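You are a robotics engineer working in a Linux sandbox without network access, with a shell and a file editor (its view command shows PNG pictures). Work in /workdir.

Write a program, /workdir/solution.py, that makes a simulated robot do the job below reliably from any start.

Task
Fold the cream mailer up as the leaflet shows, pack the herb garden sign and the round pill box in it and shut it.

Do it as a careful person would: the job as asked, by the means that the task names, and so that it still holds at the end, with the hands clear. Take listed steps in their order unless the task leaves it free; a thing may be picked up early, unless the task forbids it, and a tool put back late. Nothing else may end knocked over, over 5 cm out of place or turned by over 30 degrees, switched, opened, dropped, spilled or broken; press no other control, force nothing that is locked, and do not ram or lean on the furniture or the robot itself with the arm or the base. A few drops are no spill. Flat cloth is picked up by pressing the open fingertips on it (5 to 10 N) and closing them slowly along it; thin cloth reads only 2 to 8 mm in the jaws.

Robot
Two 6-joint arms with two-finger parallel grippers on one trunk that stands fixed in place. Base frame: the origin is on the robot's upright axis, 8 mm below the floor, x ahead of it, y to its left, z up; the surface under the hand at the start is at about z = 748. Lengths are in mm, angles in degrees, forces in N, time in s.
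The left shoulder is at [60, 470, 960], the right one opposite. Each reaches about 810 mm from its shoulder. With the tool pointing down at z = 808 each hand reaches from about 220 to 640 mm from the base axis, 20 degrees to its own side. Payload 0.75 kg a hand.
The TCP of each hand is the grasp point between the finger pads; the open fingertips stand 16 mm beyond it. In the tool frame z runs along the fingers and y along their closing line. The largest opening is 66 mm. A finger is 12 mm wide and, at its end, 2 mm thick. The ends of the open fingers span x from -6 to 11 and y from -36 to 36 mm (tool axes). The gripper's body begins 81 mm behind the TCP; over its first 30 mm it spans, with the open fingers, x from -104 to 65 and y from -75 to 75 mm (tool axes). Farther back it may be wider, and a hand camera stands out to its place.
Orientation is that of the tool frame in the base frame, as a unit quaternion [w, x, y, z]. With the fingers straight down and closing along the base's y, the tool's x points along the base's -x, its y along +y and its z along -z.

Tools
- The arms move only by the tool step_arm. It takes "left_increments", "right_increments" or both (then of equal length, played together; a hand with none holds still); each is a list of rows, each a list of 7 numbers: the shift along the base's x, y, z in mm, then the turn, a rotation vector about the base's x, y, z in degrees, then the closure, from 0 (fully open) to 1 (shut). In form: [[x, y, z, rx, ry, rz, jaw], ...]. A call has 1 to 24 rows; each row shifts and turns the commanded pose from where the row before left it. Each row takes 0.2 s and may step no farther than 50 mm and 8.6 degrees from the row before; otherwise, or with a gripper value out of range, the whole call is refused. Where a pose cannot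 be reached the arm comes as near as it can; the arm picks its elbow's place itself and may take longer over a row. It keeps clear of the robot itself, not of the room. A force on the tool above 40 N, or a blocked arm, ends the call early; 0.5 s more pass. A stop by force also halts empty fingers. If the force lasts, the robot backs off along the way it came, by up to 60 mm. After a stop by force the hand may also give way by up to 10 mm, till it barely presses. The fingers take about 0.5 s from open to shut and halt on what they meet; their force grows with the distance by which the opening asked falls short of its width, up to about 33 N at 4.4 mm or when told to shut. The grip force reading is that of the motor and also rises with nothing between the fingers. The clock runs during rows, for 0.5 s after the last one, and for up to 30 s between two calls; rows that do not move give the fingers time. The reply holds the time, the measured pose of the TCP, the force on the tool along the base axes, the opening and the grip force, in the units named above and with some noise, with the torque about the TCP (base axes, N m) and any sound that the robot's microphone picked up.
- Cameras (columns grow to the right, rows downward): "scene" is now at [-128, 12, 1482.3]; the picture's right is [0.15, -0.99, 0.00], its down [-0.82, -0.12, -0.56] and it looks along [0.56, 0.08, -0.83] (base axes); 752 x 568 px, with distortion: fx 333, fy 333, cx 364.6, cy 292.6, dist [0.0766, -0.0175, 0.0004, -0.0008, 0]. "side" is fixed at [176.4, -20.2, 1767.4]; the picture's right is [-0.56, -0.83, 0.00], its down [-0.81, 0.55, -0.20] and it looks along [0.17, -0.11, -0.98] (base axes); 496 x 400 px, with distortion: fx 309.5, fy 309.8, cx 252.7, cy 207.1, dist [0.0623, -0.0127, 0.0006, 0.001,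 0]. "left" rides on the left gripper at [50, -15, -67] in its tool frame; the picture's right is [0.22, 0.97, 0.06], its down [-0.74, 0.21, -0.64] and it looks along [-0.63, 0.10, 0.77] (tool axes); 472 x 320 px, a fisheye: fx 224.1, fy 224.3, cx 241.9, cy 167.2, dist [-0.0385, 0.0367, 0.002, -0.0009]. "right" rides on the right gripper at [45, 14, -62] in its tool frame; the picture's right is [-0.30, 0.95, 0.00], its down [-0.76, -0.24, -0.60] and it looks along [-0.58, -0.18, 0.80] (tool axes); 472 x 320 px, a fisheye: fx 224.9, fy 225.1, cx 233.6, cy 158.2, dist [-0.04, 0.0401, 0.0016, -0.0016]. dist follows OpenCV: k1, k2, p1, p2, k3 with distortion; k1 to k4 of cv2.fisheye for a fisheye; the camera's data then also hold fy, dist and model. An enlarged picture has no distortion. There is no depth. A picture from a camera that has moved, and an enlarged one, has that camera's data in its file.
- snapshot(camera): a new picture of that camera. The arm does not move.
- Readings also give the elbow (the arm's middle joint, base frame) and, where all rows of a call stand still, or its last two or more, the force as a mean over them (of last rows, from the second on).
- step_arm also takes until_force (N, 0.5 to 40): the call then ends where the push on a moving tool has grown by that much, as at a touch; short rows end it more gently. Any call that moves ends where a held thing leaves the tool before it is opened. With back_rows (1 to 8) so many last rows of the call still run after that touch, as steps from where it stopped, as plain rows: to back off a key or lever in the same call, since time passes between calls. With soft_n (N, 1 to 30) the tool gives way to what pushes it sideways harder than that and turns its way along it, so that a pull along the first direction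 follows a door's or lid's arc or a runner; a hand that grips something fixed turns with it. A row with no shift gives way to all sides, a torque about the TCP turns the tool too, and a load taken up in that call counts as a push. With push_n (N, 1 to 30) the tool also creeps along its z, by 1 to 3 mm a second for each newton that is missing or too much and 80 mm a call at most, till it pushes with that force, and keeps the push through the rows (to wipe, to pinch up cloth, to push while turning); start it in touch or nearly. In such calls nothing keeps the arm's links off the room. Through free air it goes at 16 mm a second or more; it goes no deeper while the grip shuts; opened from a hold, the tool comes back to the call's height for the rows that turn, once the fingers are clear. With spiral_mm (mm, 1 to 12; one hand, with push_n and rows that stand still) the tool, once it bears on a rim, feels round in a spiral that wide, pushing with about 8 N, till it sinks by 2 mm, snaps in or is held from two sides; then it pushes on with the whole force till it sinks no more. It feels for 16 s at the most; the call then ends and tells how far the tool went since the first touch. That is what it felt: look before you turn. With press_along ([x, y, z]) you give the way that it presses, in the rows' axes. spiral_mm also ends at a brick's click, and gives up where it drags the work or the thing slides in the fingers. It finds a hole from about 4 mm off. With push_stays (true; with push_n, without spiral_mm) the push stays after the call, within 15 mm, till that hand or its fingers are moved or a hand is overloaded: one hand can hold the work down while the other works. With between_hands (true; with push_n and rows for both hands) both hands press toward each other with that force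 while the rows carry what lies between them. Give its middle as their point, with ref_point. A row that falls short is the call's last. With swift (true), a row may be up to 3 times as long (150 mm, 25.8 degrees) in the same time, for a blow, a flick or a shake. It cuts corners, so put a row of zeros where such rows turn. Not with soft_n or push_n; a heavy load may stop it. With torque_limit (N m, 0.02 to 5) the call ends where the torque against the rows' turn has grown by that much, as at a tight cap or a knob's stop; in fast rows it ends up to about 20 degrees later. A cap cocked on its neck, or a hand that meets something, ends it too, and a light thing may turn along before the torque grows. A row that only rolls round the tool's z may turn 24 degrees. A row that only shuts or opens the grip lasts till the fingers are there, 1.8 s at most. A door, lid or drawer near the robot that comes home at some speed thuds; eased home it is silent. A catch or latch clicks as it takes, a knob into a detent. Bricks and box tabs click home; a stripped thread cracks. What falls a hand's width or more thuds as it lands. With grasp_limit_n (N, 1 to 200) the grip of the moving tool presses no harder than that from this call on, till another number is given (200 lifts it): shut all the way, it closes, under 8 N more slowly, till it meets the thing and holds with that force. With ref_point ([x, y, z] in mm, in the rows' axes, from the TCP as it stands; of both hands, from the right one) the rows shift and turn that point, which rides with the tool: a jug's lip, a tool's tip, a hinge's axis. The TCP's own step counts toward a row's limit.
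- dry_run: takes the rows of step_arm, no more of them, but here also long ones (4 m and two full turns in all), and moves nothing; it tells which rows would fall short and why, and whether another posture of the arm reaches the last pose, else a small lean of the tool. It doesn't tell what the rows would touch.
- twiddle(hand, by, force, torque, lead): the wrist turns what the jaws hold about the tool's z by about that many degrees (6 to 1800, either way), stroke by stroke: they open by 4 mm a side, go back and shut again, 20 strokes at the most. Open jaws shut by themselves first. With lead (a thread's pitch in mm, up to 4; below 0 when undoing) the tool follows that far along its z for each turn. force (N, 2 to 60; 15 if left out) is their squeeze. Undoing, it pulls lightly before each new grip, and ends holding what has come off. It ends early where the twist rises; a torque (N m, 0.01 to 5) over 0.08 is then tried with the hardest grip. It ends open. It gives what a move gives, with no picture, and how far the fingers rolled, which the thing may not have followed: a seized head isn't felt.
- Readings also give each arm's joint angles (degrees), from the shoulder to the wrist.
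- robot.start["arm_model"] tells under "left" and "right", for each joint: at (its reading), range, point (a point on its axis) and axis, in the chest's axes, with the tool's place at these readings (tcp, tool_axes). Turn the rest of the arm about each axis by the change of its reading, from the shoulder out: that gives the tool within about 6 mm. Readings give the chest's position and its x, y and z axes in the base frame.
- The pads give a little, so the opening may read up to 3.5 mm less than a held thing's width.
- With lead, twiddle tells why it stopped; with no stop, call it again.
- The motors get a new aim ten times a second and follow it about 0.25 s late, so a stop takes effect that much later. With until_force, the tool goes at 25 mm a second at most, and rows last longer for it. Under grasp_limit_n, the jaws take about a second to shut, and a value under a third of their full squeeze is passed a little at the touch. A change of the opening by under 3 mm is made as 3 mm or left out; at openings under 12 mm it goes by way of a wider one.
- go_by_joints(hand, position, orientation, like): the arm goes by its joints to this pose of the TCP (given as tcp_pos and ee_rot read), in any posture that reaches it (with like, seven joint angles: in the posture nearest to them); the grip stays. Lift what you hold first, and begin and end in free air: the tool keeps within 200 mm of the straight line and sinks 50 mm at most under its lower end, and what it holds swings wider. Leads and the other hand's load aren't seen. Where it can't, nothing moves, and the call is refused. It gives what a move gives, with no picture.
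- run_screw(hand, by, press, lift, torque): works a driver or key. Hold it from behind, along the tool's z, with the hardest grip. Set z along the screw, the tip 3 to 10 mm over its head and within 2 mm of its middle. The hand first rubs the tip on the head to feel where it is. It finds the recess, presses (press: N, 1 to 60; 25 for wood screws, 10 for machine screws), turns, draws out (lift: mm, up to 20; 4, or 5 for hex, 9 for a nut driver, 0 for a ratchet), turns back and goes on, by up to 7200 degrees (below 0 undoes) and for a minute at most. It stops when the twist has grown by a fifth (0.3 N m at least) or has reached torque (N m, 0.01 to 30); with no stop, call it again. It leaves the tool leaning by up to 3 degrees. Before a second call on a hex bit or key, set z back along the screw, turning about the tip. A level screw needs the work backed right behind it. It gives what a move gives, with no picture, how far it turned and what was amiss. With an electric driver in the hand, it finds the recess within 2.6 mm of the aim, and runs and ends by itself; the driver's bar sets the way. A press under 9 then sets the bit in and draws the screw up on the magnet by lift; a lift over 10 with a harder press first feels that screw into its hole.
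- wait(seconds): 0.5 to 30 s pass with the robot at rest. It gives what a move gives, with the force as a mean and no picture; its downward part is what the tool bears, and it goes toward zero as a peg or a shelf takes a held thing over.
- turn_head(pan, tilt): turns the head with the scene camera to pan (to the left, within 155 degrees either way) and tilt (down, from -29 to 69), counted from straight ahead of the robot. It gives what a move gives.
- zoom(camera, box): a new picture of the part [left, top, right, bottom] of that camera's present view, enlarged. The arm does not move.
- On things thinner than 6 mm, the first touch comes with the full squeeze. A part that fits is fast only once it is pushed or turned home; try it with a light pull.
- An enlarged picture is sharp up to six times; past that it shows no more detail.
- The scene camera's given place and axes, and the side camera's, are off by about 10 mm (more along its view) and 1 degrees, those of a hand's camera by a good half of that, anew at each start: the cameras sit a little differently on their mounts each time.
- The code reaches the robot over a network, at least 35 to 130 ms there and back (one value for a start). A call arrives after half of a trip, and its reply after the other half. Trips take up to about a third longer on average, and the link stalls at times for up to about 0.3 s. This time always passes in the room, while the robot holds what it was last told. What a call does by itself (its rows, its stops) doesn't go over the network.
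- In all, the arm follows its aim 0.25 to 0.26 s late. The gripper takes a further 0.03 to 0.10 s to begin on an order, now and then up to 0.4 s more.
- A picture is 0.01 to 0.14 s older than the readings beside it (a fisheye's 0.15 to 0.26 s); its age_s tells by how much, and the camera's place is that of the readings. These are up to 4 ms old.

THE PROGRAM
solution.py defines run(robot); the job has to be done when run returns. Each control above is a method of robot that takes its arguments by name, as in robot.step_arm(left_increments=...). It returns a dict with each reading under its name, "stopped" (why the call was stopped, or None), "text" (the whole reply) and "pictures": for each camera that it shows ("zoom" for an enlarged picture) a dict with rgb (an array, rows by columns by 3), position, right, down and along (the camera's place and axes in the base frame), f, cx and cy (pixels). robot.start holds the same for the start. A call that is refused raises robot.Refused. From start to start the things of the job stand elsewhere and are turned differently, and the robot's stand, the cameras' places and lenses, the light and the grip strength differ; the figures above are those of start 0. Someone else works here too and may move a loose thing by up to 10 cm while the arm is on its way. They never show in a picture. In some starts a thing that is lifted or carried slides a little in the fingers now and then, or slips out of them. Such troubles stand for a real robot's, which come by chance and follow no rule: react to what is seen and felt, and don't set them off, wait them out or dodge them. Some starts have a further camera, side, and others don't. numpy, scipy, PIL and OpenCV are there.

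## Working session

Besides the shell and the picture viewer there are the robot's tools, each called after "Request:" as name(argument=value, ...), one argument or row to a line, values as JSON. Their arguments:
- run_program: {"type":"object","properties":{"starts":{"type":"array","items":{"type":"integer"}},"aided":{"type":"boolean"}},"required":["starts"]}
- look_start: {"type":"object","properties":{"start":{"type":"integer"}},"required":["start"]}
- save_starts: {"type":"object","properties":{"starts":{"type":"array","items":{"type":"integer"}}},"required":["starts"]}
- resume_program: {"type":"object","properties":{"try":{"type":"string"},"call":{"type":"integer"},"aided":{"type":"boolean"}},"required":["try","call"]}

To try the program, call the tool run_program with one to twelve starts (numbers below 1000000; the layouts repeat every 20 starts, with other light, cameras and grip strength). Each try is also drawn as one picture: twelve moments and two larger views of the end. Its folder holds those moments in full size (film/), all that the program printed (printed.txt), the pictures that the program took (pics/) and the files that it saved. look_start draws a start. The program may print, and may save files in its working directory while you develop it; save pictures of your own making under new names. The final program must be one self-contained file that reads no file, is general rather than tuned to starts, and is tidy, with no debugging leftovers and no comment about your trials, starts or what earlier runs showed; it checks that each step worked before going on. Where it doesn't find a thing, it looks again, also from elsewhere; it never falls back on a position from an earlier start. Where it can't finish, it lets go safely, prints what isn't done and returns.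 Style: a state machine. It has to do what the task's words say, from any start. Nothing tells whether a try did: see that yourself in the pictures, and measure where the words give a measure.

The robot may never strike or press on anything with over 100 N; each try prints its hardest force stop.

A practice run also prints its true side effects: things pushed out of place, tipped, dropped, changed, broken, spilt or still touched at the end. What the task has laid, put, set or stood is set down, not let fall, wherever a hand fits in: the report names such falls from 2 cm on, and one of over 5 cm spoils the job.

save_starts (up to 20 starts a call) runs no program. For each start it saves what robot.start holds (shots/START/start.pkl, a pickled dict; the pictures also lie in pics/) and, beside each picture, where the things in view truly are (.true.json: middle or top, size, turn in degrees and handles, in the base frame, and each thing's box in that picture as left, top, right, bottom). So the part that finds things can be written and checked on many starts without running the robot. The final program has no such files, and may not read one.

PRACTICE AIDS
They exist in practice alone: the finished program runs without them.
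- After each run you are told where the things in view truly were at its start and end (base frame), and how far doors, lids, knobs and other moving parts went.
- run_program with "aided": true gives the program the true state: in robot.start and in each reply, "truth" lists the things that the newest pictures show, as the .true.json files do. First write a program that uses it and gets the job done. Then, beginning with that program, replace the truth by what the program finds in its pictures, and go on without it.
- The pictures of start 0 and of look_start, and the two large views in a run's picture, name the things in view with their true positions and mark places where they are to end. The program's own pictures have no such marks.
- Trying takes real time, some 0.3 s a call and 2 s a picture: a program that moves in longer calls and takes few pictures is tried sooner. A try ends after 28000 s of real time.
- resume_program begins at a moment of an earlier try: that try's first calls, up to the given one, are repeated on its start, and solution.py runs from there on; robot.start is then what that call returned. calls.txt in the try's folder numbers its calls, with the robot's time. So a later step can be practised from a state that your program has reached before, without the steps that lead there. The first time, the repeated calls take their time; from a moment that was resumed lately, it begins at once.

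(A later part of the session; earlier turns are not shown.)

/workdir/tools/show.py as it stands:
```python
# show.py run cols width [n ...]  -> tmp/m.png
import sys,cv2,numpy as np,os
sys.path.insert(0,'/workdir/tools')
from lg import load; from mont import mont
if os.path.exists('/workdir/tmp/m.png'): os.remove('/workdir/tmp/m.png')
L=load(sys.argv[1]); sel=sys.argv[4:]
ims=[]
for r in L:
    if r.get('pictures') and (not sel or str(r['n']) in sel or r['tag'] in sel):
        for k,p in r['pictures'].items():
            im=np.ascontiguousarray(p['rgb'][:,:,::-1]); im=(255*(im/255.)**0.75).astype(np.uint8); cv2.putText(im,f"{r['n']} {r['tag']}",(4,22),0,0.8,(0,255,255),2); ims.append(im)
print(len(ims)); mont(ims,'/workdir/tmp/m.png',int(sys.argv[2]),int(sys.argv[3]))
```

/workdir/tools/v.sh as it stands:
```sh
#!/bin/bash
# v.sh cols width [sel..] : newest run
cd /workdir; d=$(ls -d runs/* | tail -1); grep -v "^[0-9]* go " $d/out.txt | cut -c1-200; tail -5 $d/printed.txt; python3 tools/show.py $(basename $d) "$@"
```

Request:
resume_program(
  try="020_start6",
  call=36,
  aided=true,
)

```text
start 6: the program ran to its end; ended at 70 s after 15 calls; force stops 0; side effects: om is still touched; picture: runs/021_start6/film.png
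truly, at the start (base frame, mm): cream mailer middle [364.0, 24.0, 747.0], turned -91.0 degrees; herb garden sign middle [541.0, -395.0, 753.0], turned -17.0 degrees; cream mailer inside top [368.0, 24.0, 748.0], turned -91.0 degrees; round pill box middle [308.0, 338.0, 753.0], turned 50.0 degrees; cream mailer left wall top middle [366.0, 177.0, 747.0], turned to 0.0 degrees (shut 90.0, open 0.0); cream mailer left outer wall middle [366.0, 143.0, 747.0], turned to -0.0 degrees (shut 90.0, open 0.0); cream mailer left inner wall middle [367.0, 210.0, 747.0], turned to 0.0 degrees (shut 90.0, open 0.0); cream mailer left back ear middle [449.0, 131.0, 747.0], turned to 0.0 degrees (shut 90.0, open 0.0); cream mailer left front ear middle [283.0, 134.0, 747.0], turned to -0.0 degrees (shut 90.0, open 0.0); cream mailer left lid wing middle [533.0, 121.0, 747.0], turned to 0.0 degrees (shut 90.0, open 0.0); cream mailer back wall middle [449.0, 23.0, 747.0], turned to -0.0 degrees (shut 90.0, open 0.0); cream mailer front wall middle [280.0, 25.0, 747.0], turned to 0.0 degrees (shut 90.0, open 0.0); cream mailer lid middle [532.0, 21.0, 747.0], turned to -0.0 degrees (shut 90.0, open 0.0); cream mailer right front ear middle [279.0, -84.0, 747.0], turned to -0.0 degrees (shut 90.0, open 0.0); cream mailer right outer wall middle [362.0, -95.0, 747.0], turned to -0.0 degrees (shut 90.0, open 0.0); cream mailer right wall top middle [362.0, -129.0, 747.0], turned to 0.0 degrees (shut 90.0, open 0.0)
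truly, at the end (base frame, mm): cream mailer middle [407.0, 22.0, 747.0], turned -86.0 degrees; herb garden sign middle [541.0, -395.0, 753.0], turned -17.0 degrees; cream mailer inside top [411.0, 23.0, 748.0], turned -86.0 degrees; round pill box middle [308.0, 338.0, 753.0], turned 50.0 degrees; cream mailer back wall middle [491.0, 28.0, 753.0], turned to 12.5 degrees (shut 90.0, open 0.0); cream mailer left outer wall middle [399.0, 141.0, 747.0], turned to 0.0 degrees (shut 90.0, open 0.0); cream mailer left back ear middle [482.0, 137.0, 753.0], turned to 0.0 degrees (shut 90.0, open 0.0); cream mailer front wall middle [349.0, 18.0, 776.0], turned to 82.1 degrees (shut 90.0, open 0.0); cream mailer left front ear middle [330.0, 123.0, 774.0], turned to -30.8 degrees (shut 90.0, open 0.0); cream mailer left wall top middle [397.0, 175.0, 747.0], turned to 0.1 degrees (shut 90.0, open 0.0); cream mailer right front ear middle [345.0, -88.0, 774.0], turned to -30.8 degrees (shut 90.0, open 0.0); cream mailer lid middle [572.0, 34.0, 771.0], turned to -0.3 degrees (shut 90.0, open 0.0); cream mailer left lid wing middle [565.0, 133.0, 771.0], turned to 0.1 degrees (shut 90.0, open 0.0); cream mailer right back ear middle [497.0, -80.0, 753.0], turned to 0.0 degrees (shut 90.0, open 0.0); cream mailer left inner wall middle [394.0, 208.0, 747.0], turned to 0.0 degrees (shut 90.0, open 0.0); cream mailer right outer wall middle [416.0, -96.0, 747.0], turned to 0.1 degrees (shut 90.0, open 0.0)
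truly, parts that move: cream mailer left wall top turns from 90 (shut) to 0 (open) degrees: 0 at the start, 0 to 0.1 on the way, 0.1 at the end; cream mailer left outer wall turns from 90 (shut) to 0 (open) degrees: -0 at the start, -0 to 0.7 on the way, 0 at the end; cream mailer left inner wall turns from 90 (shut) to 0 (open) degrees: 0 at the start, 0 to 0 on the way, 0 at the end; cream mailer left back ear turns from 90 (shut) to 0 (open) degrees: 0 at the start, 0 to 0 on the way, 0 at the end; cream mailer left front ear turns from 90 (shut) to 0 (open) degrees: -0 at the start, -46.9 to -0 on the way, -30.8 at the end; cream mailer left lid wing turns from 90 (shut) to 0 (open) degrees: 0 at the start, 0 to 0.1 on the way, 0.1 at the end; cream mailer back wall turns from 90 (shut) to 0 (open) degrees: -0 at the start, -0 to 12.6 on the way, 12.5 at the end; cream mailer front wall turns from 90 (shut) to 0 (open) degrees: 0 at the start, 0 to 152.9 on the way, 82.1 at the end
```

```bash
/workdir/tools/v.sh 4 400
```

```text
   ?? 37 go 8 r:front(3,tip-,7)
38 under r tip [-105.5  -46.    16.2] miss [-7.3 -1.1 -5.4 -0.9  0.4 -0.5] F [-4.  -2.1 -3.2] w 33.1
   == 39 over M [406.0, 23.0, 747.0] -87.0 0  back=13 front=24
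40 over r tip [-89.8 -43.4  37.6] miss [-11.6   1.4  -6.   -0.9   0.1  -0.9] F [-5.4 -2.  -1.7] w 33.4
   == 41 over M [407.0, 22.0, 747.0] -86.0 0  back=12 front=49
42 over r tip [-54.2 -40.5  48.7] miss [-8.6  4.3 -0.6 -0.7 -0.1 -0.7] F [-6.7 -3.5  1.6] w 33.1
   == 43 over M [407.0, 22.0, 747.0] -86.0 0  back=12 front=90
44 over r tip [-24.6 -39.6  39.8] miss [-4.8  5.1  3.8 -0.2 -0.4 -0.2] F [-4.7 -2.1  3.6] w 32.7
   == 45 over M [407.0, 22.0, 747.0] -86.0 0  back=12 front=129
46 over r tip [-16.7 -39.1  33. ] miss [-4.6  5.4  7.   0.3 -0.8 -0.1] F [-8.  -6.3 10.2] w 32.9
   == 47 over M [407.0, 22.0, 747.0] -86.0 0  back=12 front=141 Lfear=-12 Rfear=-12
48 over r tip [-10.9 -39.   26.2] miss [-3.7  5.6 11.8  0.3 -1.  -0.3] F [-10.3  -9.   19.2] w 32.9
   == 49 over M [407.0, 22.0, 747.0] -86.0 0  back=12 front=153 Lfear=-47 Rfear=-47
   == 51 rest M [407.0, 22.0, 747.0] -86.0 0  back=12 front=82 Lfear=-31 Rfear=-31
7
```

```bash
cd /workdir; ls; ls src exp tools runs; wc -l src/*.py exp/common.py
```

```text
__pycache__
exp
pics
runs
shots
solution.py
src
start0
tmp
tools
exp:
common.py
e1.py
e10.py
e11.py
e12.py
e13.py
e14.py
e15.py
e16.py
e17.py
e2.py
e3.py
e4.py
e5.py
e6.py
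e7.py
e8.py
e9.py

runs:
002_start0
003_start0
004_start6
005_start16
005_start3
005_start6
006_start6
007_start6
008_start6
009_start6
010_start6
011_start6
012_start6
013_start6
014_start6
015_start6
016_start6
017_start6
018_start6
019_start6
020_start6
021_start6

src:
arm.py
core.py
dev.py
geom.py
model.py

tools:
lg.py
lst.py
mk.py
mont.py
pre.py
pv.py
show.py
v.sh
  103 src/arm.py
  123 src/core.py
  129 src/dev.py
   66 src/geom.py
   87 src/model.py
   33 exp/common.py
  541 total
```

```bash
cd /workdir; cat src/core.py src/model.py src/arm.py
```

```text
import numpy as np
import cv2
from scipy.spatial.transform import Rotation
from scipy.optimize import least_squares
from scipy import ndimage

HANDS = ("left", "right")
SIDE = {"left": 1, "right": -1}
UPPER_ARM, FOREARM, WRIST_TO_TCP, UPPER_BEND = 305.9, 300.0, 199.8, 11.3
EX, EY, EZ = np.eye(3)


def vec(*a):
    return np.array(a, float)


def unit(v):
    v = np.asarray(v, float)
    return v / np.linalg.norm(v)


def turn(axis, degrees):
    return Rotation.from_rotvec(unit(axis) * np.radians(degrees)).as_matrix()


def rotvec(R):
    return np.degrees(Rotation.from_matrix(R).as_rotvec())


def from_rotvec(v):
    return Rotation.from_rotvec(np.radians(v)).as_matrix()


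def from_quat(q):
    return Rotation.from_quat([q[1], q[2], q[3], q[0]]).as_matrix()


def sind(a):
    return np.sin(np.radians(a))


def cosd(a):
    return np.cos(np.radians(a))


def atan2d(y, x):
    return np.degrees(np.arctan2(y, x))


def tool_axes(z, y):
    """Tool orientation with the fingers along z, closing as nearly along y as can be."""
    z = unit(z)
    y = unit(np.asarray(y, float) - z * np.dot(y, z))
    return np.column_stack([np.cross(y, z), y, z])


def arm_joints(hand, p, R):
    """Joint angles (waist, shoulder, elbow, forearm roll, wrist pitch, wrist roll) and the wrist's reach."""
    w = p - R[:, 2] * WRIST_TO_TCP - vec(60, 470 * SIDE[hand], 960)
    reach = np.linalg.norm(w)
    d = min(reach, UPPER_ARM + FOREARM - 1e-6)
    waist = atan2d(w[1], w[0])
    inner = np.degrees(np.arccos((UPPER_ARM**2 + d**2 - FOREARM**2) / (2 * UPPER_ARM * d)))
    bend = np.degrees(np.arccos((d**2 - UPPER_ARM**2 - FOREARM**2) / (2 * UPPER_ARM * FOREARM)))
    upper = atan2d(np.hypot(w[0], w[1]), w[2]) - inner
    M = (turn(EZ, waist) @ turn(EY, upper + bend)).T @ R
    pitch = np.degrees(np.arccos(np.clip(M[2, 2], -1, 1)))
    q = vec(waist, upper - UPPER_BEND, bend + UPPER_BEND, atan2d(M[1, 2], M[0, 2]), pitch, atan2d(M[2, 1], -M[2, 0]))
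    return q, reach


class Camera:
    """One picture with its lens and its place."""

    def __init__(self, pic):
        self.rgb = np.asarray(pic["rgb"])
        self.p = np.array(pic["position"], float)
        u, _, vt = np.linalg.svd(np.column_stack([pic["right"], pic["down"], pic["along"]]))
        self.R = u @ vt
        self.f = vec(pic["f"], pic.get("fy", pic["f"]))
        self.c = vec(pic["cx"], pic["cy"])
        self.dist = None if pic.get("dist") is None else np.array(pic["dist"], float)
        self.fisheye = pic.get("model") == "fisheye"

    def lens(self, q):
        """Pixels of points given in the camera's own axes."""
        q = np.atleast_2d(q)
        if self.fisheye:
            r = np.hypot(q[:, 0], q[:, 1]) + 1e-9
            t = np.arctan2(r, q[:, 2])
            t2 = np.minimum(t * t, 2.0)
            k = self.dist
            xy = q[:, :2] * (t * (1 + t2 * (k[0] + t2 * (k[1] + t2 * (k[2] + t2 * k[3])))) / r)[:, None]
        else:
            xy = q[:, :2] / np.maximum(q[:, 2:], 1e-3)
            if self.dist is not None:
                k1, k2, p1, p2, k3 = self.dist
                x, y = xy.T
                r2 = np.minimum(x * x + y * y, 3.0)
                g = 1 + r2 * (k1 + r2 * (k2 + r2 * k3))
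                xy = np.column_stack([x * g + 2 * p1 * x * y + p2 * (r2 + 2 * x * x),
                                      y * g + p1 * (r2 + 2 * y * y) + 2 * p2 * x * y])
        return xy * self.f + self.c

    def project(self, points):
        return self.lens((np.atleast_2d(points) - self.p) @ self.R)

    def own_rays(self, pixels):
        px = np.asarray(pixels, float).reshape(-1, 1, 2)
        K = np.array([[self.f[0], 0, self.c[0]], [0, self.f[1], self.c[1]], [0, 0, 1]])
        if self.fisheye:
            xy = cv2.fisheye.undistortPoints(px, K, self.dist)
        else:
            xy = cv2.undistortPoints(px, K, self.dist)
        d = np.column_stack([xy.reshape(-1, 2), np.ones(len(px))])
        return d / np.linalg.norm(d, axis=1, keepdims=True)

    def rays(self, pixels):
        return self.own_rays(pixels) @ self.R.T

    def on_level(self, pixels, z):
        d = self.rays(pixels)
        return self.p + d * ((z - self.p[2]) / d[:, 2])[:, None]


# ----------------------------------------------------------------------------
# The mailer's die-cut. Its own frame: origin on the table under the middle of
# the floor, x toward the lid, y to the left, z up.
# ----------------------------------------------------------------------------

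CARD = 2.8
MID = CARD / 2


def mailer_panels():
    """name: (parent, a point of the crease, the crease's axis, outline when flat)."""
    def both(half):
        return half + [(x, -y) for x, y in reversed(half)]

    notch = [(-115 + 11.3 * cosd(a), 11.3 * sind(a)) for a in (90, 60, 30, 10)]
    panels = {
        "floor": (None, (0, 0), EX, both([(-54, 88.2), (54, 88.2)])),
        "front": ("floor", (-54, 0), EY, both([(-54, 85), (-115, 85)] + notch)),
        "back": ("floor", (54, 0), -EY, both([(54, 85), (115, 85)])),
        "lid": ("back", (115, 0), -EY, both([(115, 77.2), (220, 77.2)])),
        "tuck": ("lid", (220, 0), -EY, both([(220, 71.8), (254, 71.8), (261, 70.3), (267.6, 65.8), (271.7, 59.5), (273, 52)])),
    }
    ear = [(57.5, 85), (57.5, 130), (61.5, 134), (97, 134), (111.2, 109.3), (112.7, 85)]
    wing = [(118, 77.2), (119.5, 85.5), (122.5, 92.5), (129, 102.3), (138.5, 111.6), (151.2, 121), (162.2, 128.1),
            (194.8, 128.1), (213.2, 77.2)]
    for hand, s in SIDE.items():
        for name, parent, y0, outline in (
                ("front ear", "front", 85, [(-x, y) for x, y in ear]),
                ("back ear", "back", 85, ear),
                ("wing", "lid", 77.2, wing),
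                ("outer", "floor", 88.2, [(-54, 88.2), (-55.5, 94), (-55.5, 149.2), (55.5, 149.2), (55.5, 94), (54, 88.2)]),
                ("top", hand + " outer", 149.2, [(-51.3, 149.2), (-51.2, 156), (51.2, 156), (51.3, 149.2)]),
                ("inner", hand + " top", 156, [(-51.2, 156), (-48.3, 213.7), (48.3, 213.7), (51.2, 156)])):
            panels[hand + " " + name] = (parent, (0, s * y0), s * EX, [(x, s * y) for x, y in outline])
    return {name: (parent, vec(*point, MID), axis, np.array(outline, float))
            for name, (parent, point, axis, outline) in panels.items()}


PANELS = mailer_panels()
SLOTS = [np.array([(a * 17.2, b * 79), (a * 40, b * 79), (a * 40, b * 83.7), (a * 17.2, b * 83.7)])
         for a in (1, -1) for b in (1, -1)]


def folded(angles):
    """For each panel the (R, t) that takes its flat points to where they lie at these crease angles."""
    placed = {}
    for name, (parent, point, axis, _) in PANELS.items():
        R0, t0 = placed.get(parent, (np.eye(3), np.zeros(3)))
        R = turn(axis, angles.get(name, 0.0))
        placed[name] = (R0 @ R, R0 @ (point - R @ point) + t0)
    return placed


def edge_samples(outline, step):
    """Points along a closed outline, each with its outward normal."""
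    points, normals = [], []
    area = np.sum(outline[:, 0] * np.roll(outline[:, 1], -1) - outline[:, 1] * np.roll(outline[:, 0], -1))
    for a, b in zip(outline, np.roll(outline, -1, 0)):
        n = max(1, int(round(np.linalg.norm(b - a) / step)))
        d = unit(b - a) * np.sign(area)
        for i in range(n):
            points.append(a + (b - a) * (i + 0.5) / n)
            normals.append((d[1], -d[0]))
    return np.array(points), np.array(normals)


def inside(outline, point, margin=0.0):
    return cv2.pointPolygonTest(outline.astype(np.float32), (float(point[0]), float(point[1])), True) > -margin


def blank_rim():
    """The flat blank's rim and its slots: points on the top face and their outward normals."""
    rim = []
    for name, (_, _, _, outline) in PANELS.items():
        for p, n in zip(*edge_samples(outline, 4.0)):
            at_tab = abs(p[1]) > 212 and 15 < abs(p[0]) < 41
            if not at_tab and not any(inside(o[3], p + n * d) for o in PANELS.values() for d in (1, 4, 7)):
                rim.append((*p, CARD, *n, 0))
    for slot in SLOTS:
        rim += [(*p, CARD, *-n, 0) for p, n in zip(*edge_samples(slot, 4.0))]
    rim = np.array(rim)
    return rim[:, :3], rim[:, 3:]


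RIM, RIM_NORMAL = blank_rim()


# ----------------------------------------------------------------------------
# The arms: where the hand truly is, and what to command to get it somewhere.
# ----------------------------------------------------------------------------

DOWN = tool_axes(-EZ, EY)
JOINT_PLAY = vec(0.22, 0.0, 0.46, 0.14, 0.11, 0.28)
JOINT_PLAY_PER_NM = vec(0, 0.095, 0, 0, 0, 0)
JOINT_SAG_PER_NM = vec(0, 0.17, 0.17, 0.3, 0.2, 0)
JOINT_STIFFNESS = vec(1.25, 4.8, 3.9, 0.9, 1.7, 0.4)
JOINT_FLEX_PER_NM = vec(0, 0, 0.3, 1.5, 0, 0)


def arm_statics(hand, p, R):
    """Joint angles, the Jacobian (mm and degrees per degree) and each joint's load from gravity (N m)."""
    q, _ = arm_joints(hand, p, R)
    shoulder = vec(60, 470 * SIDE[hand], 960)
    waist = turn(EZ, q[0])
    across = waist @ EY
    elbow = shoulder + waist @ turn(EY, q[1] + UPPER_BEND) @ EZ * UPPER_ARM
    forearm = waist @ turn(EY, q[1] + q[2])
    wrist = p - R[:, 2] * WRIST_TO_TCP
    axes = np.array([EZ, across, across, forearm[:, 2], forearm @ turn(EZ, q[3]) @ EY, R[:, 2]])
    points = np.array([shoulder, shoulder, elbow, wrist, wrist, wrist])
    load = np.zeros(6)
    for centre, mass, joints in (((shoulder + elbow) / 2, 0.9, 2), ((elbow + wrist) / 2, 0.75, 3),
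                                 (p - R @ vec(12, 0, 105), 0.75, 6)):
        load[:joints] += (np.cross(centre - points, -EZ * 0.00981 * mass) * axes).sum(1)[:joints]
    return q, np.vstack([np.radians(np.cross(axes, p - points).T), axes.T]), load


class Arm:
    def __init__(self, hand, reading):
        self.hand = hand
        self.offsets = np.zeros(6)
        self.flex = JOINT_FLEX_PER_NM.copy()
        self.shift = np.zeros(3)
        self.mount = np.zeros(6)
        self.lead = np.zeros(6)
        self.bias = np.zeros(6)
        self.jaw = 0.0
        self.push = np.zeros(3)
        self.take(reading)
        self.restart()
        self.command = (self.command[0], DOWN if np.linalg.norm(rotvec(self.read[1] @ DOWN.T)) < 3 else self.command[1])

    def take(self, reading):
        self.read = (np.array(reading[self.hand + "_tcp_pos"], float), from_quat(reading[self.hand + "_ee_rot"]))
        self.force = np.array(reading[self.hand + "_contact_force"], float)
        self.width = float(reading[self.hand + "_grip_width"])

    def restart(self):
        """Go on from where the hand is, as after a stop."""
        self.aim = self.pose
        self.joints = arm_joints(self.hand, *self.read)[0]
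        self.lead = np.zeros(6)
        self.command = self.command_for(*self.aim)

    def to_true(self, p, R):
        _, J, load = arm_statics(self.hand, p, R)
        e = J @ (self.offsets + self.flex * load)
        return p + e[:3] + self.shift, from_rotvec(e[3:]) @ R

    def to_read(self, p, R):
        pr, Rr = p, R
        for _ in range(2):
            pt, Rt = self.to_true(pr, Rr)
            pr, Rr = pr + p - pt, R @ Rt.T @ Rr
        return pr, Rr

    @property
    def pose(self):
        return self.to_true(*self.read)

    def command_for(self, p, R):
        """The command that brings the hand to a true pose: it leads each joint by its friction and its sag."""
        p, R = self.to_read(p, R)
        q, J, load = arm_statics(self.hand, p, R)
        self.lead = np.clip(self.lead + ((q - self.joints + 180) % 360 - 180) / 0.06, -1, 1)
        self.joints = q
        torque = np.degrees(J[:3].T @ self.push) / 1000
        e = J @ (self.lead * (JOINT_PLAY + JOINT_PLAY_PER_NM * abs(load)) - JOINT_SAG_PER_NM * load
                 + torque / JOINT_STIFFNESS)
        return p + e[:3] - self.bias[:3], from_rotvec(e[3:]) @ R @ from_rotvec(-self.bias[3:])

    def row_to(self, p, R, jaw, push):
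        self.push = push
        pc, Rc = self.command_for(p, R)
        shift, spin = pc - self.command[0], rotvec(Rc @ self.command[1].T)
        shift *= min(1, 49.5 / max(np.linalg.norm(shift), 1e-9))
        spin *= min(1, 8.5 / max(np.linalg.norm(spin), 1e-9))
        self.command = (self.command[0] + shift, from_rotvec(spin) @ self.command[1])
        self.aim, self.jaw = (p, R), jaw
        return [float(x) for x in (*shift, *spin, jaw)]

    def miss(self):
        p, R = self.pose
        return np.r_[p - self.aim[0], rotvec(self.aim[1].T @ R)]

    def learn(self, gain=0.7):
        """After a move through free air: take up what the model of the joints leaves over."""
        self.bias += gain * self.miss()
```

```bash
cd /workdir; cat src/geom.py src/dev.py exp/common.py
```

```text
# dev only: collision model
def _box(x,y,z): return np.array([(a,b,c) for c in z for a in x for b in y],float)
def hand_parts(hand,width):
    P={}
    for s in (1,-1):
        w=width/2
        sec=lambda z,x0,x1,t:[(x,s*y,z) for x in (x0,x1) for y in (w,w+t)]
        n='+' if s>0 else '-'
        P['tip'+n]=np.array(sec(16,-1,9,2.5)+sec(-14,-12,17.5,14),float)
        P['fing'+n]=np.array(sec(-14,-12,17.5,14)+sec(-40,-22,25,23),float)
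        P['root'+n]=np.array(sec(-40,-27,29,24)+sec(-78,-27,29,24),float)
    P['rail']=_box((-21,30),(-76,76),(-78,-107))
    P['body']=_box((-35,30),(-28,28),(-107,-200))
    P['arm']=_box((-75,-20),(-15,15),(-110,-140))
    P['d405']=_box((-120,-70),(-22,22),(-93,-140))
    c=vec(50,-15,-67) if hand=='left' else vec(45,14,-62)
    P['cube']=_box((-10,22),(-16,16),(6,-26))+c
    return P
def _fill(b,step=5):
    n=[max(2,int(np.linalg.norm(b[7]-b[7-k])/step)+1) for k in (4,2,1)]
    u,v,w=[a.ravel() for a in np.meshgrid(*[np.linspace(0,1,k) for k in n],indexing='ij')]
    keep=(u%1==0)|(v%1==0)|(w%1==0); u,v,w=u[keep,None],v[keep,None],w[keep,None]
    return sum(b[4*i+2*j+k]*(u if i else 1-u)*(v if j else 1-v)*(w if k else 1-w) for i in (0,1) for j in (0,1) for k in (0,1))
_HP={}
def hand_points(hand,p,R,width):
    k=(hand,round(width))
    if k not in _HP:
        P={n:_fill(b) for n,b in hand_parts(hand,width).items()}
        _HP[k]=(np.vstack(list(P.values())),np.array([n for n,v in P.items() for _ in v]))
    pts,names=_HP[k]
    return pts@R.T+p,names
def _sdf(o):
    im=np.zeros((560,560),np.uint8); cv2.fillPoly(im,[np.int32(np.round((o+280)*8))],1,shift=3)
    return cv2.distanceTransform(1-im,cv2.DIST_L2,5)
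_SDF={n:_sdf(v[3]) for n,v in PANELS.items()}
def clearance(hand,p,R,width,C,M,angles,skip=()):
    """{thing:(mm,hand part)}"""
    pts,names=hand_points(hand,p,R,width); q=(pts-C)@M; out={}
    def put(n,d): i=np.argmin(d); out[n]=(round(float(d[i])),str(names[i]))
    for n,(Rp,t) in folded(angles).items():
        if n in skip: continue
        if abs(Rp[2,2])>0.9995 and abs((Rp@vec(*PANELS[n][3].mean(0),MID)+t)[2])<4: continue
        l=(q-t)@Rp; ij=np.clip(np.round(l[:,:2]+280).astype(int),0,559)
        put(n,np.hypot(_SDF[n][ij[:,1],ij[:,0]],np.maximum(abs(l[:,2]-MID)-MID,0)))
    put('table',np.where(np.char.startswith(names,'tip'),99,q[:,2]-CARD))
    put('slab',np.where((pts[:,0]<165)&(pts[:,2]<833),-1,np.hypot(np.maximum(pts[:,0]-165,0),np.maximum(pts[:,2]-833,0))))
    return out
def hands_gap(a,b):
    from scipy.spatial import cKDTree
    pa,na=hand_points('left',*a); pb,nb=hand_points('right',*b)
    d,j=cKDTree(pb[::3]).query(pa[::3]); i=np.argmin(d)
    return round(float(d[i])),str(na[::3][i])+'/'+str(nb[::3][j[i]])
def joint_trouble(hand,p,R):
    q,reach=arm_joints(hand,p,R); t=[]
    if reach>590: t.append('reach %d'%reach)
    if q[1]>66: t.append('shoulder %d'%q[1])
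    if not 14<q[4]<121: t.append('pitch %d'%q[4])
    if abs(q[3])>168: t.append('forearm %d'%q[3])
    if abs(q[5])>168: t.append('roll %d'%q[5])
    return t
def true_angles(T):
    A={}
    for n,t in T.items():
        if 'now' in t: A[n.replace('lid wing','wing').replace('wall top','top').replace(' wall','').replace(' flap','')]=t['now']
    return A

import pickle, time, json, builtins
np.set_printoptions(precision=1, suppress=True, linewidth=200)
TIP = vec(3.5, 0, 16)
def print(*a, **k):
    with open("out.txt", "a") as f: builtins.print(*a, file=f, **k)

class Rig:
    def __init__(self, robot, state=None):
        self.robot = robot
        self.last = robot.start
        self.T = {}
        self.cams = {}
        if state is None:
            self.n = 0
            self.arms = {h: Arm(h, robot.start) for h in HANDS}
            self.cams = {k: Camera(v) for k, v in robot.start["pictures"].items()}
            self.V = {}
        else:
            self.n = state['n']; self.V = state['V']; self.T = state['T']; self.last = state['reading']
            self.arms = {h: Arm(h, self.last) for h in HANDS}
            for h in HANDS: self.arms[h].__dict__.update(state[h])
            self.cams = {'scene': Camera(dict(state['scene'], rgb=np.zeros(state['scene']['rgb'], np.uint8)))}
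        self.scene = state['scene'] if state else dict(robot.start['pictures']['scene'], rgb=robot.start['pictures']['scene']['rgb'].shape)
        self.take_truth(robot.start)
    def take_truth(self, r):
        self.fresh = []
        for t in r.get("truth") or []:
            n = t["name"].replace("cream mailer ", "")
            self.T[n] = t; self.fresh.append(n)
    def call(self, name, tag="", log=True, **kw):
        r = getattr(self.robot, name)(**kw)
        self.n += 1
        if "left_tcp_pos" in r:
            self.last = r
            for a in self.arms.values(): a.take(r)
        self.take_truth(r)
        if log: self.log(r, name, tag, kw)
        return r
    def log(self, r, name, tag, kw):
        rec = dict(r)
        rec["call"] = name; rec["args"] = kw; rec["tag"] = tag; rec["n"] = self.n
        rec["reading"] = {k: v for k, v in self.last.items() if k.startswith(("left", "right"))}
        rec["state"] = dict(n=self.n, V=self.V, T=self.T, reading=rec['reading'], scene=self.scene, **{h: self.arms[h].__dict__ for h in HANDS})
        with open("log.pkl", "ab") as f: pickle.dump(rec, f)
    def frame(self):
        m = self.T['cream mailer']
        self.V['C'] = vec(*m['centre'][:2], self.V['C'][2]); self.V['M'] = turn(EZ, m['yaw'] + 90)
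    def W(self, tip, R, jaw=None, at=TIP, F=(0,0,0)):
        """mailer-frame pose of a tool point -> waypoint"""
        R = self.V['M'] @ R
        return self.V['C'] + self.V['M'] @ np.asarray(tip, float) - R @ at, R, jaw, self.V['M'] @ np.asarray(F, float)
    def tip(self, h, at=TIP):
        p, R = self.arms[h].pose
        return (p + R @ at - self.V['C']) @ self.V['M']
    def rows(self, h, path, speed, spin, df=3):
        out = []
        p0, R0 = self.arms[h].aim; j0 = self.arms[h].jaw; f0 = self.arms[h].push
        for p, R, j, f in path:
            p = p0 if p is None else np.asarray(p, float); R = R0 if R is None else R; j = j0 if j is None else j
            rv = rotvec(R @ R0.T)
            n = int(max(1, np.ceil(np.linalg.norm(f - f0) / df), np.ceil(np.linalg.norm(p - p0) / speed - 1e-6), np.ceil(np.linalg.norm(rv) / spin - 1e-6)))
            for i in range(1, n + 1):
                out.append((p0 + (p - p0) * i / n, from_rotvec(rv * i / n) @ R0, j, f0 + (f - f0) * i / n))
            p0, R0, j0, f0 = p, R, j, f
        return out
    def move(self, left=None, right=None, speed=25, spin=7, tag="", free=(), at=TIP, df=3, skip=(), **kw):
        P = {h: self.rows(h, path, speed, spin, df) for h, path in (("left", left), ("right", right)) if path}
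        N = max(map(len, P.values()))
        for h in P:
            P[h] += [P[h][-1]] * (N - len(P[h]))
        self.check(P, N, tag, skip)
        for a in range(0, N, 24):
            args = {h + "_increments": [self.arms[h].row_to(*w) for w in P[h][a:a + 24]] for h in P}
            r = self.call("step_arm", tag, False, **args, **kw)
            extra = [l for l in r["text"].split("\n") if not l.startswith(("t:", "left_", "right_", "chest", "head")) and "joints allow" not in l]
            if extra or r["stopped"]:
                print("   !!", self.n, tag, r["stopped"], extra)
            stop = r["stopped"] or "out of reach" in r["text"]
            if stop or a + 24 >= N:
                for h in P:
                    A = self.arms[h]
                    print(self.n, tag, h[0], "tip", self.tip(h, at), "miss", A.miss(), "F", A.force, "w", A.width)
                    if stop: A.restart()
                    elif free is True or h in free: A.learn()
            self.log(r, "step_arm", tag, dict(args, **kw))
            if stop: break
        return r
    def expect(self, **a):
        for k, v in a.items():
            k = k.replace('_', ' ')
            k = [n for n in self.T if list(true_angles({n: {'now': 0}})) == [k]] or [k]
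            self.T[k[0]] = dict(now=v)
    def check(self, P, N, tag, skip):
        worst = {}; A = true_angles(self.T); jt = set()
        skip = set(skip)
        for n, v in PANELS.items():
            if v[0] in skip: skip.add(n)
        for i in list(range(N - 1, -1, -2)):
            S = {}
            for h in HANDS:
                p, R, j = P[h][i][:3] if h in P else (*self.arms[h].aim, self.arms[h].jaw)
                S[h] = (p, R, 66 * (1 - j))
                for n, (d, part) in clearance(h, *S[h], self.V['C'], self.V['M'], A, skip).items():
                    if d < (8 if n == 'slab' else 5) and d < worst.get(h[0] + ':' + n, (99,))[0]: worst[h[0] + ':' + n] = (d, part, i)
                for t in joint_trouble(h, p, R): worst.setdefault(h[0] + ':' + t.split()[0], (t, i))
            d, part = hands_gap(S['left'], S['right'])
            if d < 15 and d < worst.get('hands', (99,))[0]: worst['hands'] = (d, part, i)
        if worst: print("   ??", self.n + 1, tag, N, " ".join("%s%s" % (k, str(v).replace("'", "").replace(", ", ",")) for k, v in worst.items()))
    def snap(self, cam, tag=""):
        r = self.call("snapshot", tag, camera=cam)
        self.cams[cam] = Camera(r["pictures"][cam])
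        return self.cams[cam]
    def zoom(self, point, half, tag=""):
        point = self.V['C'] + self.V['M'] @ np.asarray(point, float)
        c = self.cams['scene']
        u, v = c.project(point)[0]
        H, W = c.rgb.shape[:2]
        s = half * c.f[0] / ((np.asarray(point) - c.p) @ c.R[:, 2])
        a = s * W / H
        u = np.clip(u, a, W - a); v = np.clip(v, s, H - s)
        r = self.call("zoom", tag, camera='scene', box=[float(x) for x in (u - a, v - s, u + a, v + s)])
        self.angles(tag)
        return Camera(r["pictures"]["zoom"])
    def angles(self, tag=""):
        if not self.fresh: return
        ab = lambda n: n.replace('left ','L').replace('right ','R').replace(' wall','').replace('wall ','').replace('lid wing','wing').replace('front ear','fear').replace('back ear','bear').replace(' flap','')
        m = self.T.get("cream mailer", {})
        print("   ==", self.n, tag, "M", m.get("centre"), m.get("yaw"), m.get("tilt"), "" if "cream mailer" in self.fresh else "(old)", " ".join("%s=%.0f" % (ab(n), self.T[n]["now"]) for n in sorted(set(self.fresh)) if abs(self.T[n].get("now",0))>0.4))

CAL6={'left':[-5.06,4.11,1.83,-0.42,-0.57,0.11,1.24,-0.19,0.33,-3.3,-0.71,0.9,1.99,-0.49,3.,0.,0.,0.19,1.23,-0.05,-0.25],
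'right':[8.88,2.9,-9.71,-0.82,-0.58,0.3,0.96,0.24,-0.71,-2.09,-1.94,2.07,-1.41,6.88,-2.39,0.,-0.19,0.71,1.36,0.26,0.18]}
def setup(robot):
    g=Rig(robot,STATE)
    if STATE is None:
        for h in HANDS:
            x=np.array(CAL6[h]); a=g.arms[h]; a.mount,a.offsets,a.shift,a.flex=x[:6],x[6:12],x[12:15],x[15:21]; a.aim=a.pose
        g.V['C']=vec(364.1,23.9,745.3); g.V['M']=turn(EZ,-0.87)
    return g
def ori(az,tilt,yaw):
    """fingers lean by tilt so that they point toward azimuth az; yaw = turn about vertical before leaning."""
    return turn(turn(EZ,az)@EY,-tilt)@turn(EZ,yaw)@DOWN

PADP=TIP+vec(0,33,0); PADN=TIP+vec(0,-33,0); NOF=np.zeros(3)
def other(h): return 'left' if h=='right' else 'right'
def up(g,z,*hands):
    g.move(**{h:[(None,None,None,NOF),(vec(*g.arms[h].aim[0][:2],max(g.arms[h].aim[0][2],g.V['C'][2]+z)),None,None,NOF)] for h in hands},tag='go',df=12)
def hold(g,h,xy,R,jaw=1,F=20,z=50):
    p=vec(*xy,2.8+5*abs(R[2,0])); W=g.W
    g.move(**{h:[W(p+EZ*z,R,jaw),W(p+EZ*12,R,jaw)]},tag='go',free=True)
    g.move(**{h:[W(p,R,jaw),W(p,R,jaw,F=-EZ*F)]},tag='hold',speed=5,df=6)
def scoop(g,h,hinge,out,r,RR,lo,P,top,back,tag):
    W=g.W; o=other(h); hinge=vec(*hinge,1); out=vec(*out,0); A=g.arms[o]; F0=A.push
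    arc=lambda a,r=r:hinge+r*(out*cosd(a)+EZ*sind(a))
    g.move(**{h:[W(arc(0,r+10)+EZ*50,RR,0,lo),W(arc(0,r+10)+EZ*12,RR,0,lo)]},tag='go',at=lo,free=True)
    g.move(**{h:[W(arc(0,r+8),RR,0,lo,F=-EZ*2),W(arc(0),RR,0,lo,F=-EZ*2)]},tag='go',speed=4,at=lo)
    g.move(**{o:[(None,None,None,F0+g.V['M']@out*P*.5)],h:[W(arc(0),RR,0,lo,F=-out*P-EZ*2)]},tag='push',at=lo)
    wp=lambda a,P=P:W(arc(a),RR,0,lo,F=-P*(out*cosd(a)+EZ*sind(a))+min(1,a/10)*150/r*(EZ*cosd(a)-out*sind(a)))
    g.move(**{h:[wp(a) for a in np.linspace(0,top,8)[1:]]},tag='lift',speed=20,df=50,at=lo)
    g.zoom(arc(0,r/2),110,tag+' lift')
    g.move(**{o:[(None,None,None,F0)],h:[wp(a,P*.6) for a in np.linspace(top,back,4)[1:]]+[W(arc(back,r+15),RR,0,lo)]},tag='go',at=lo,speed=15)
    g.zoom(arc(0,r/2),110,tag+' free')
```

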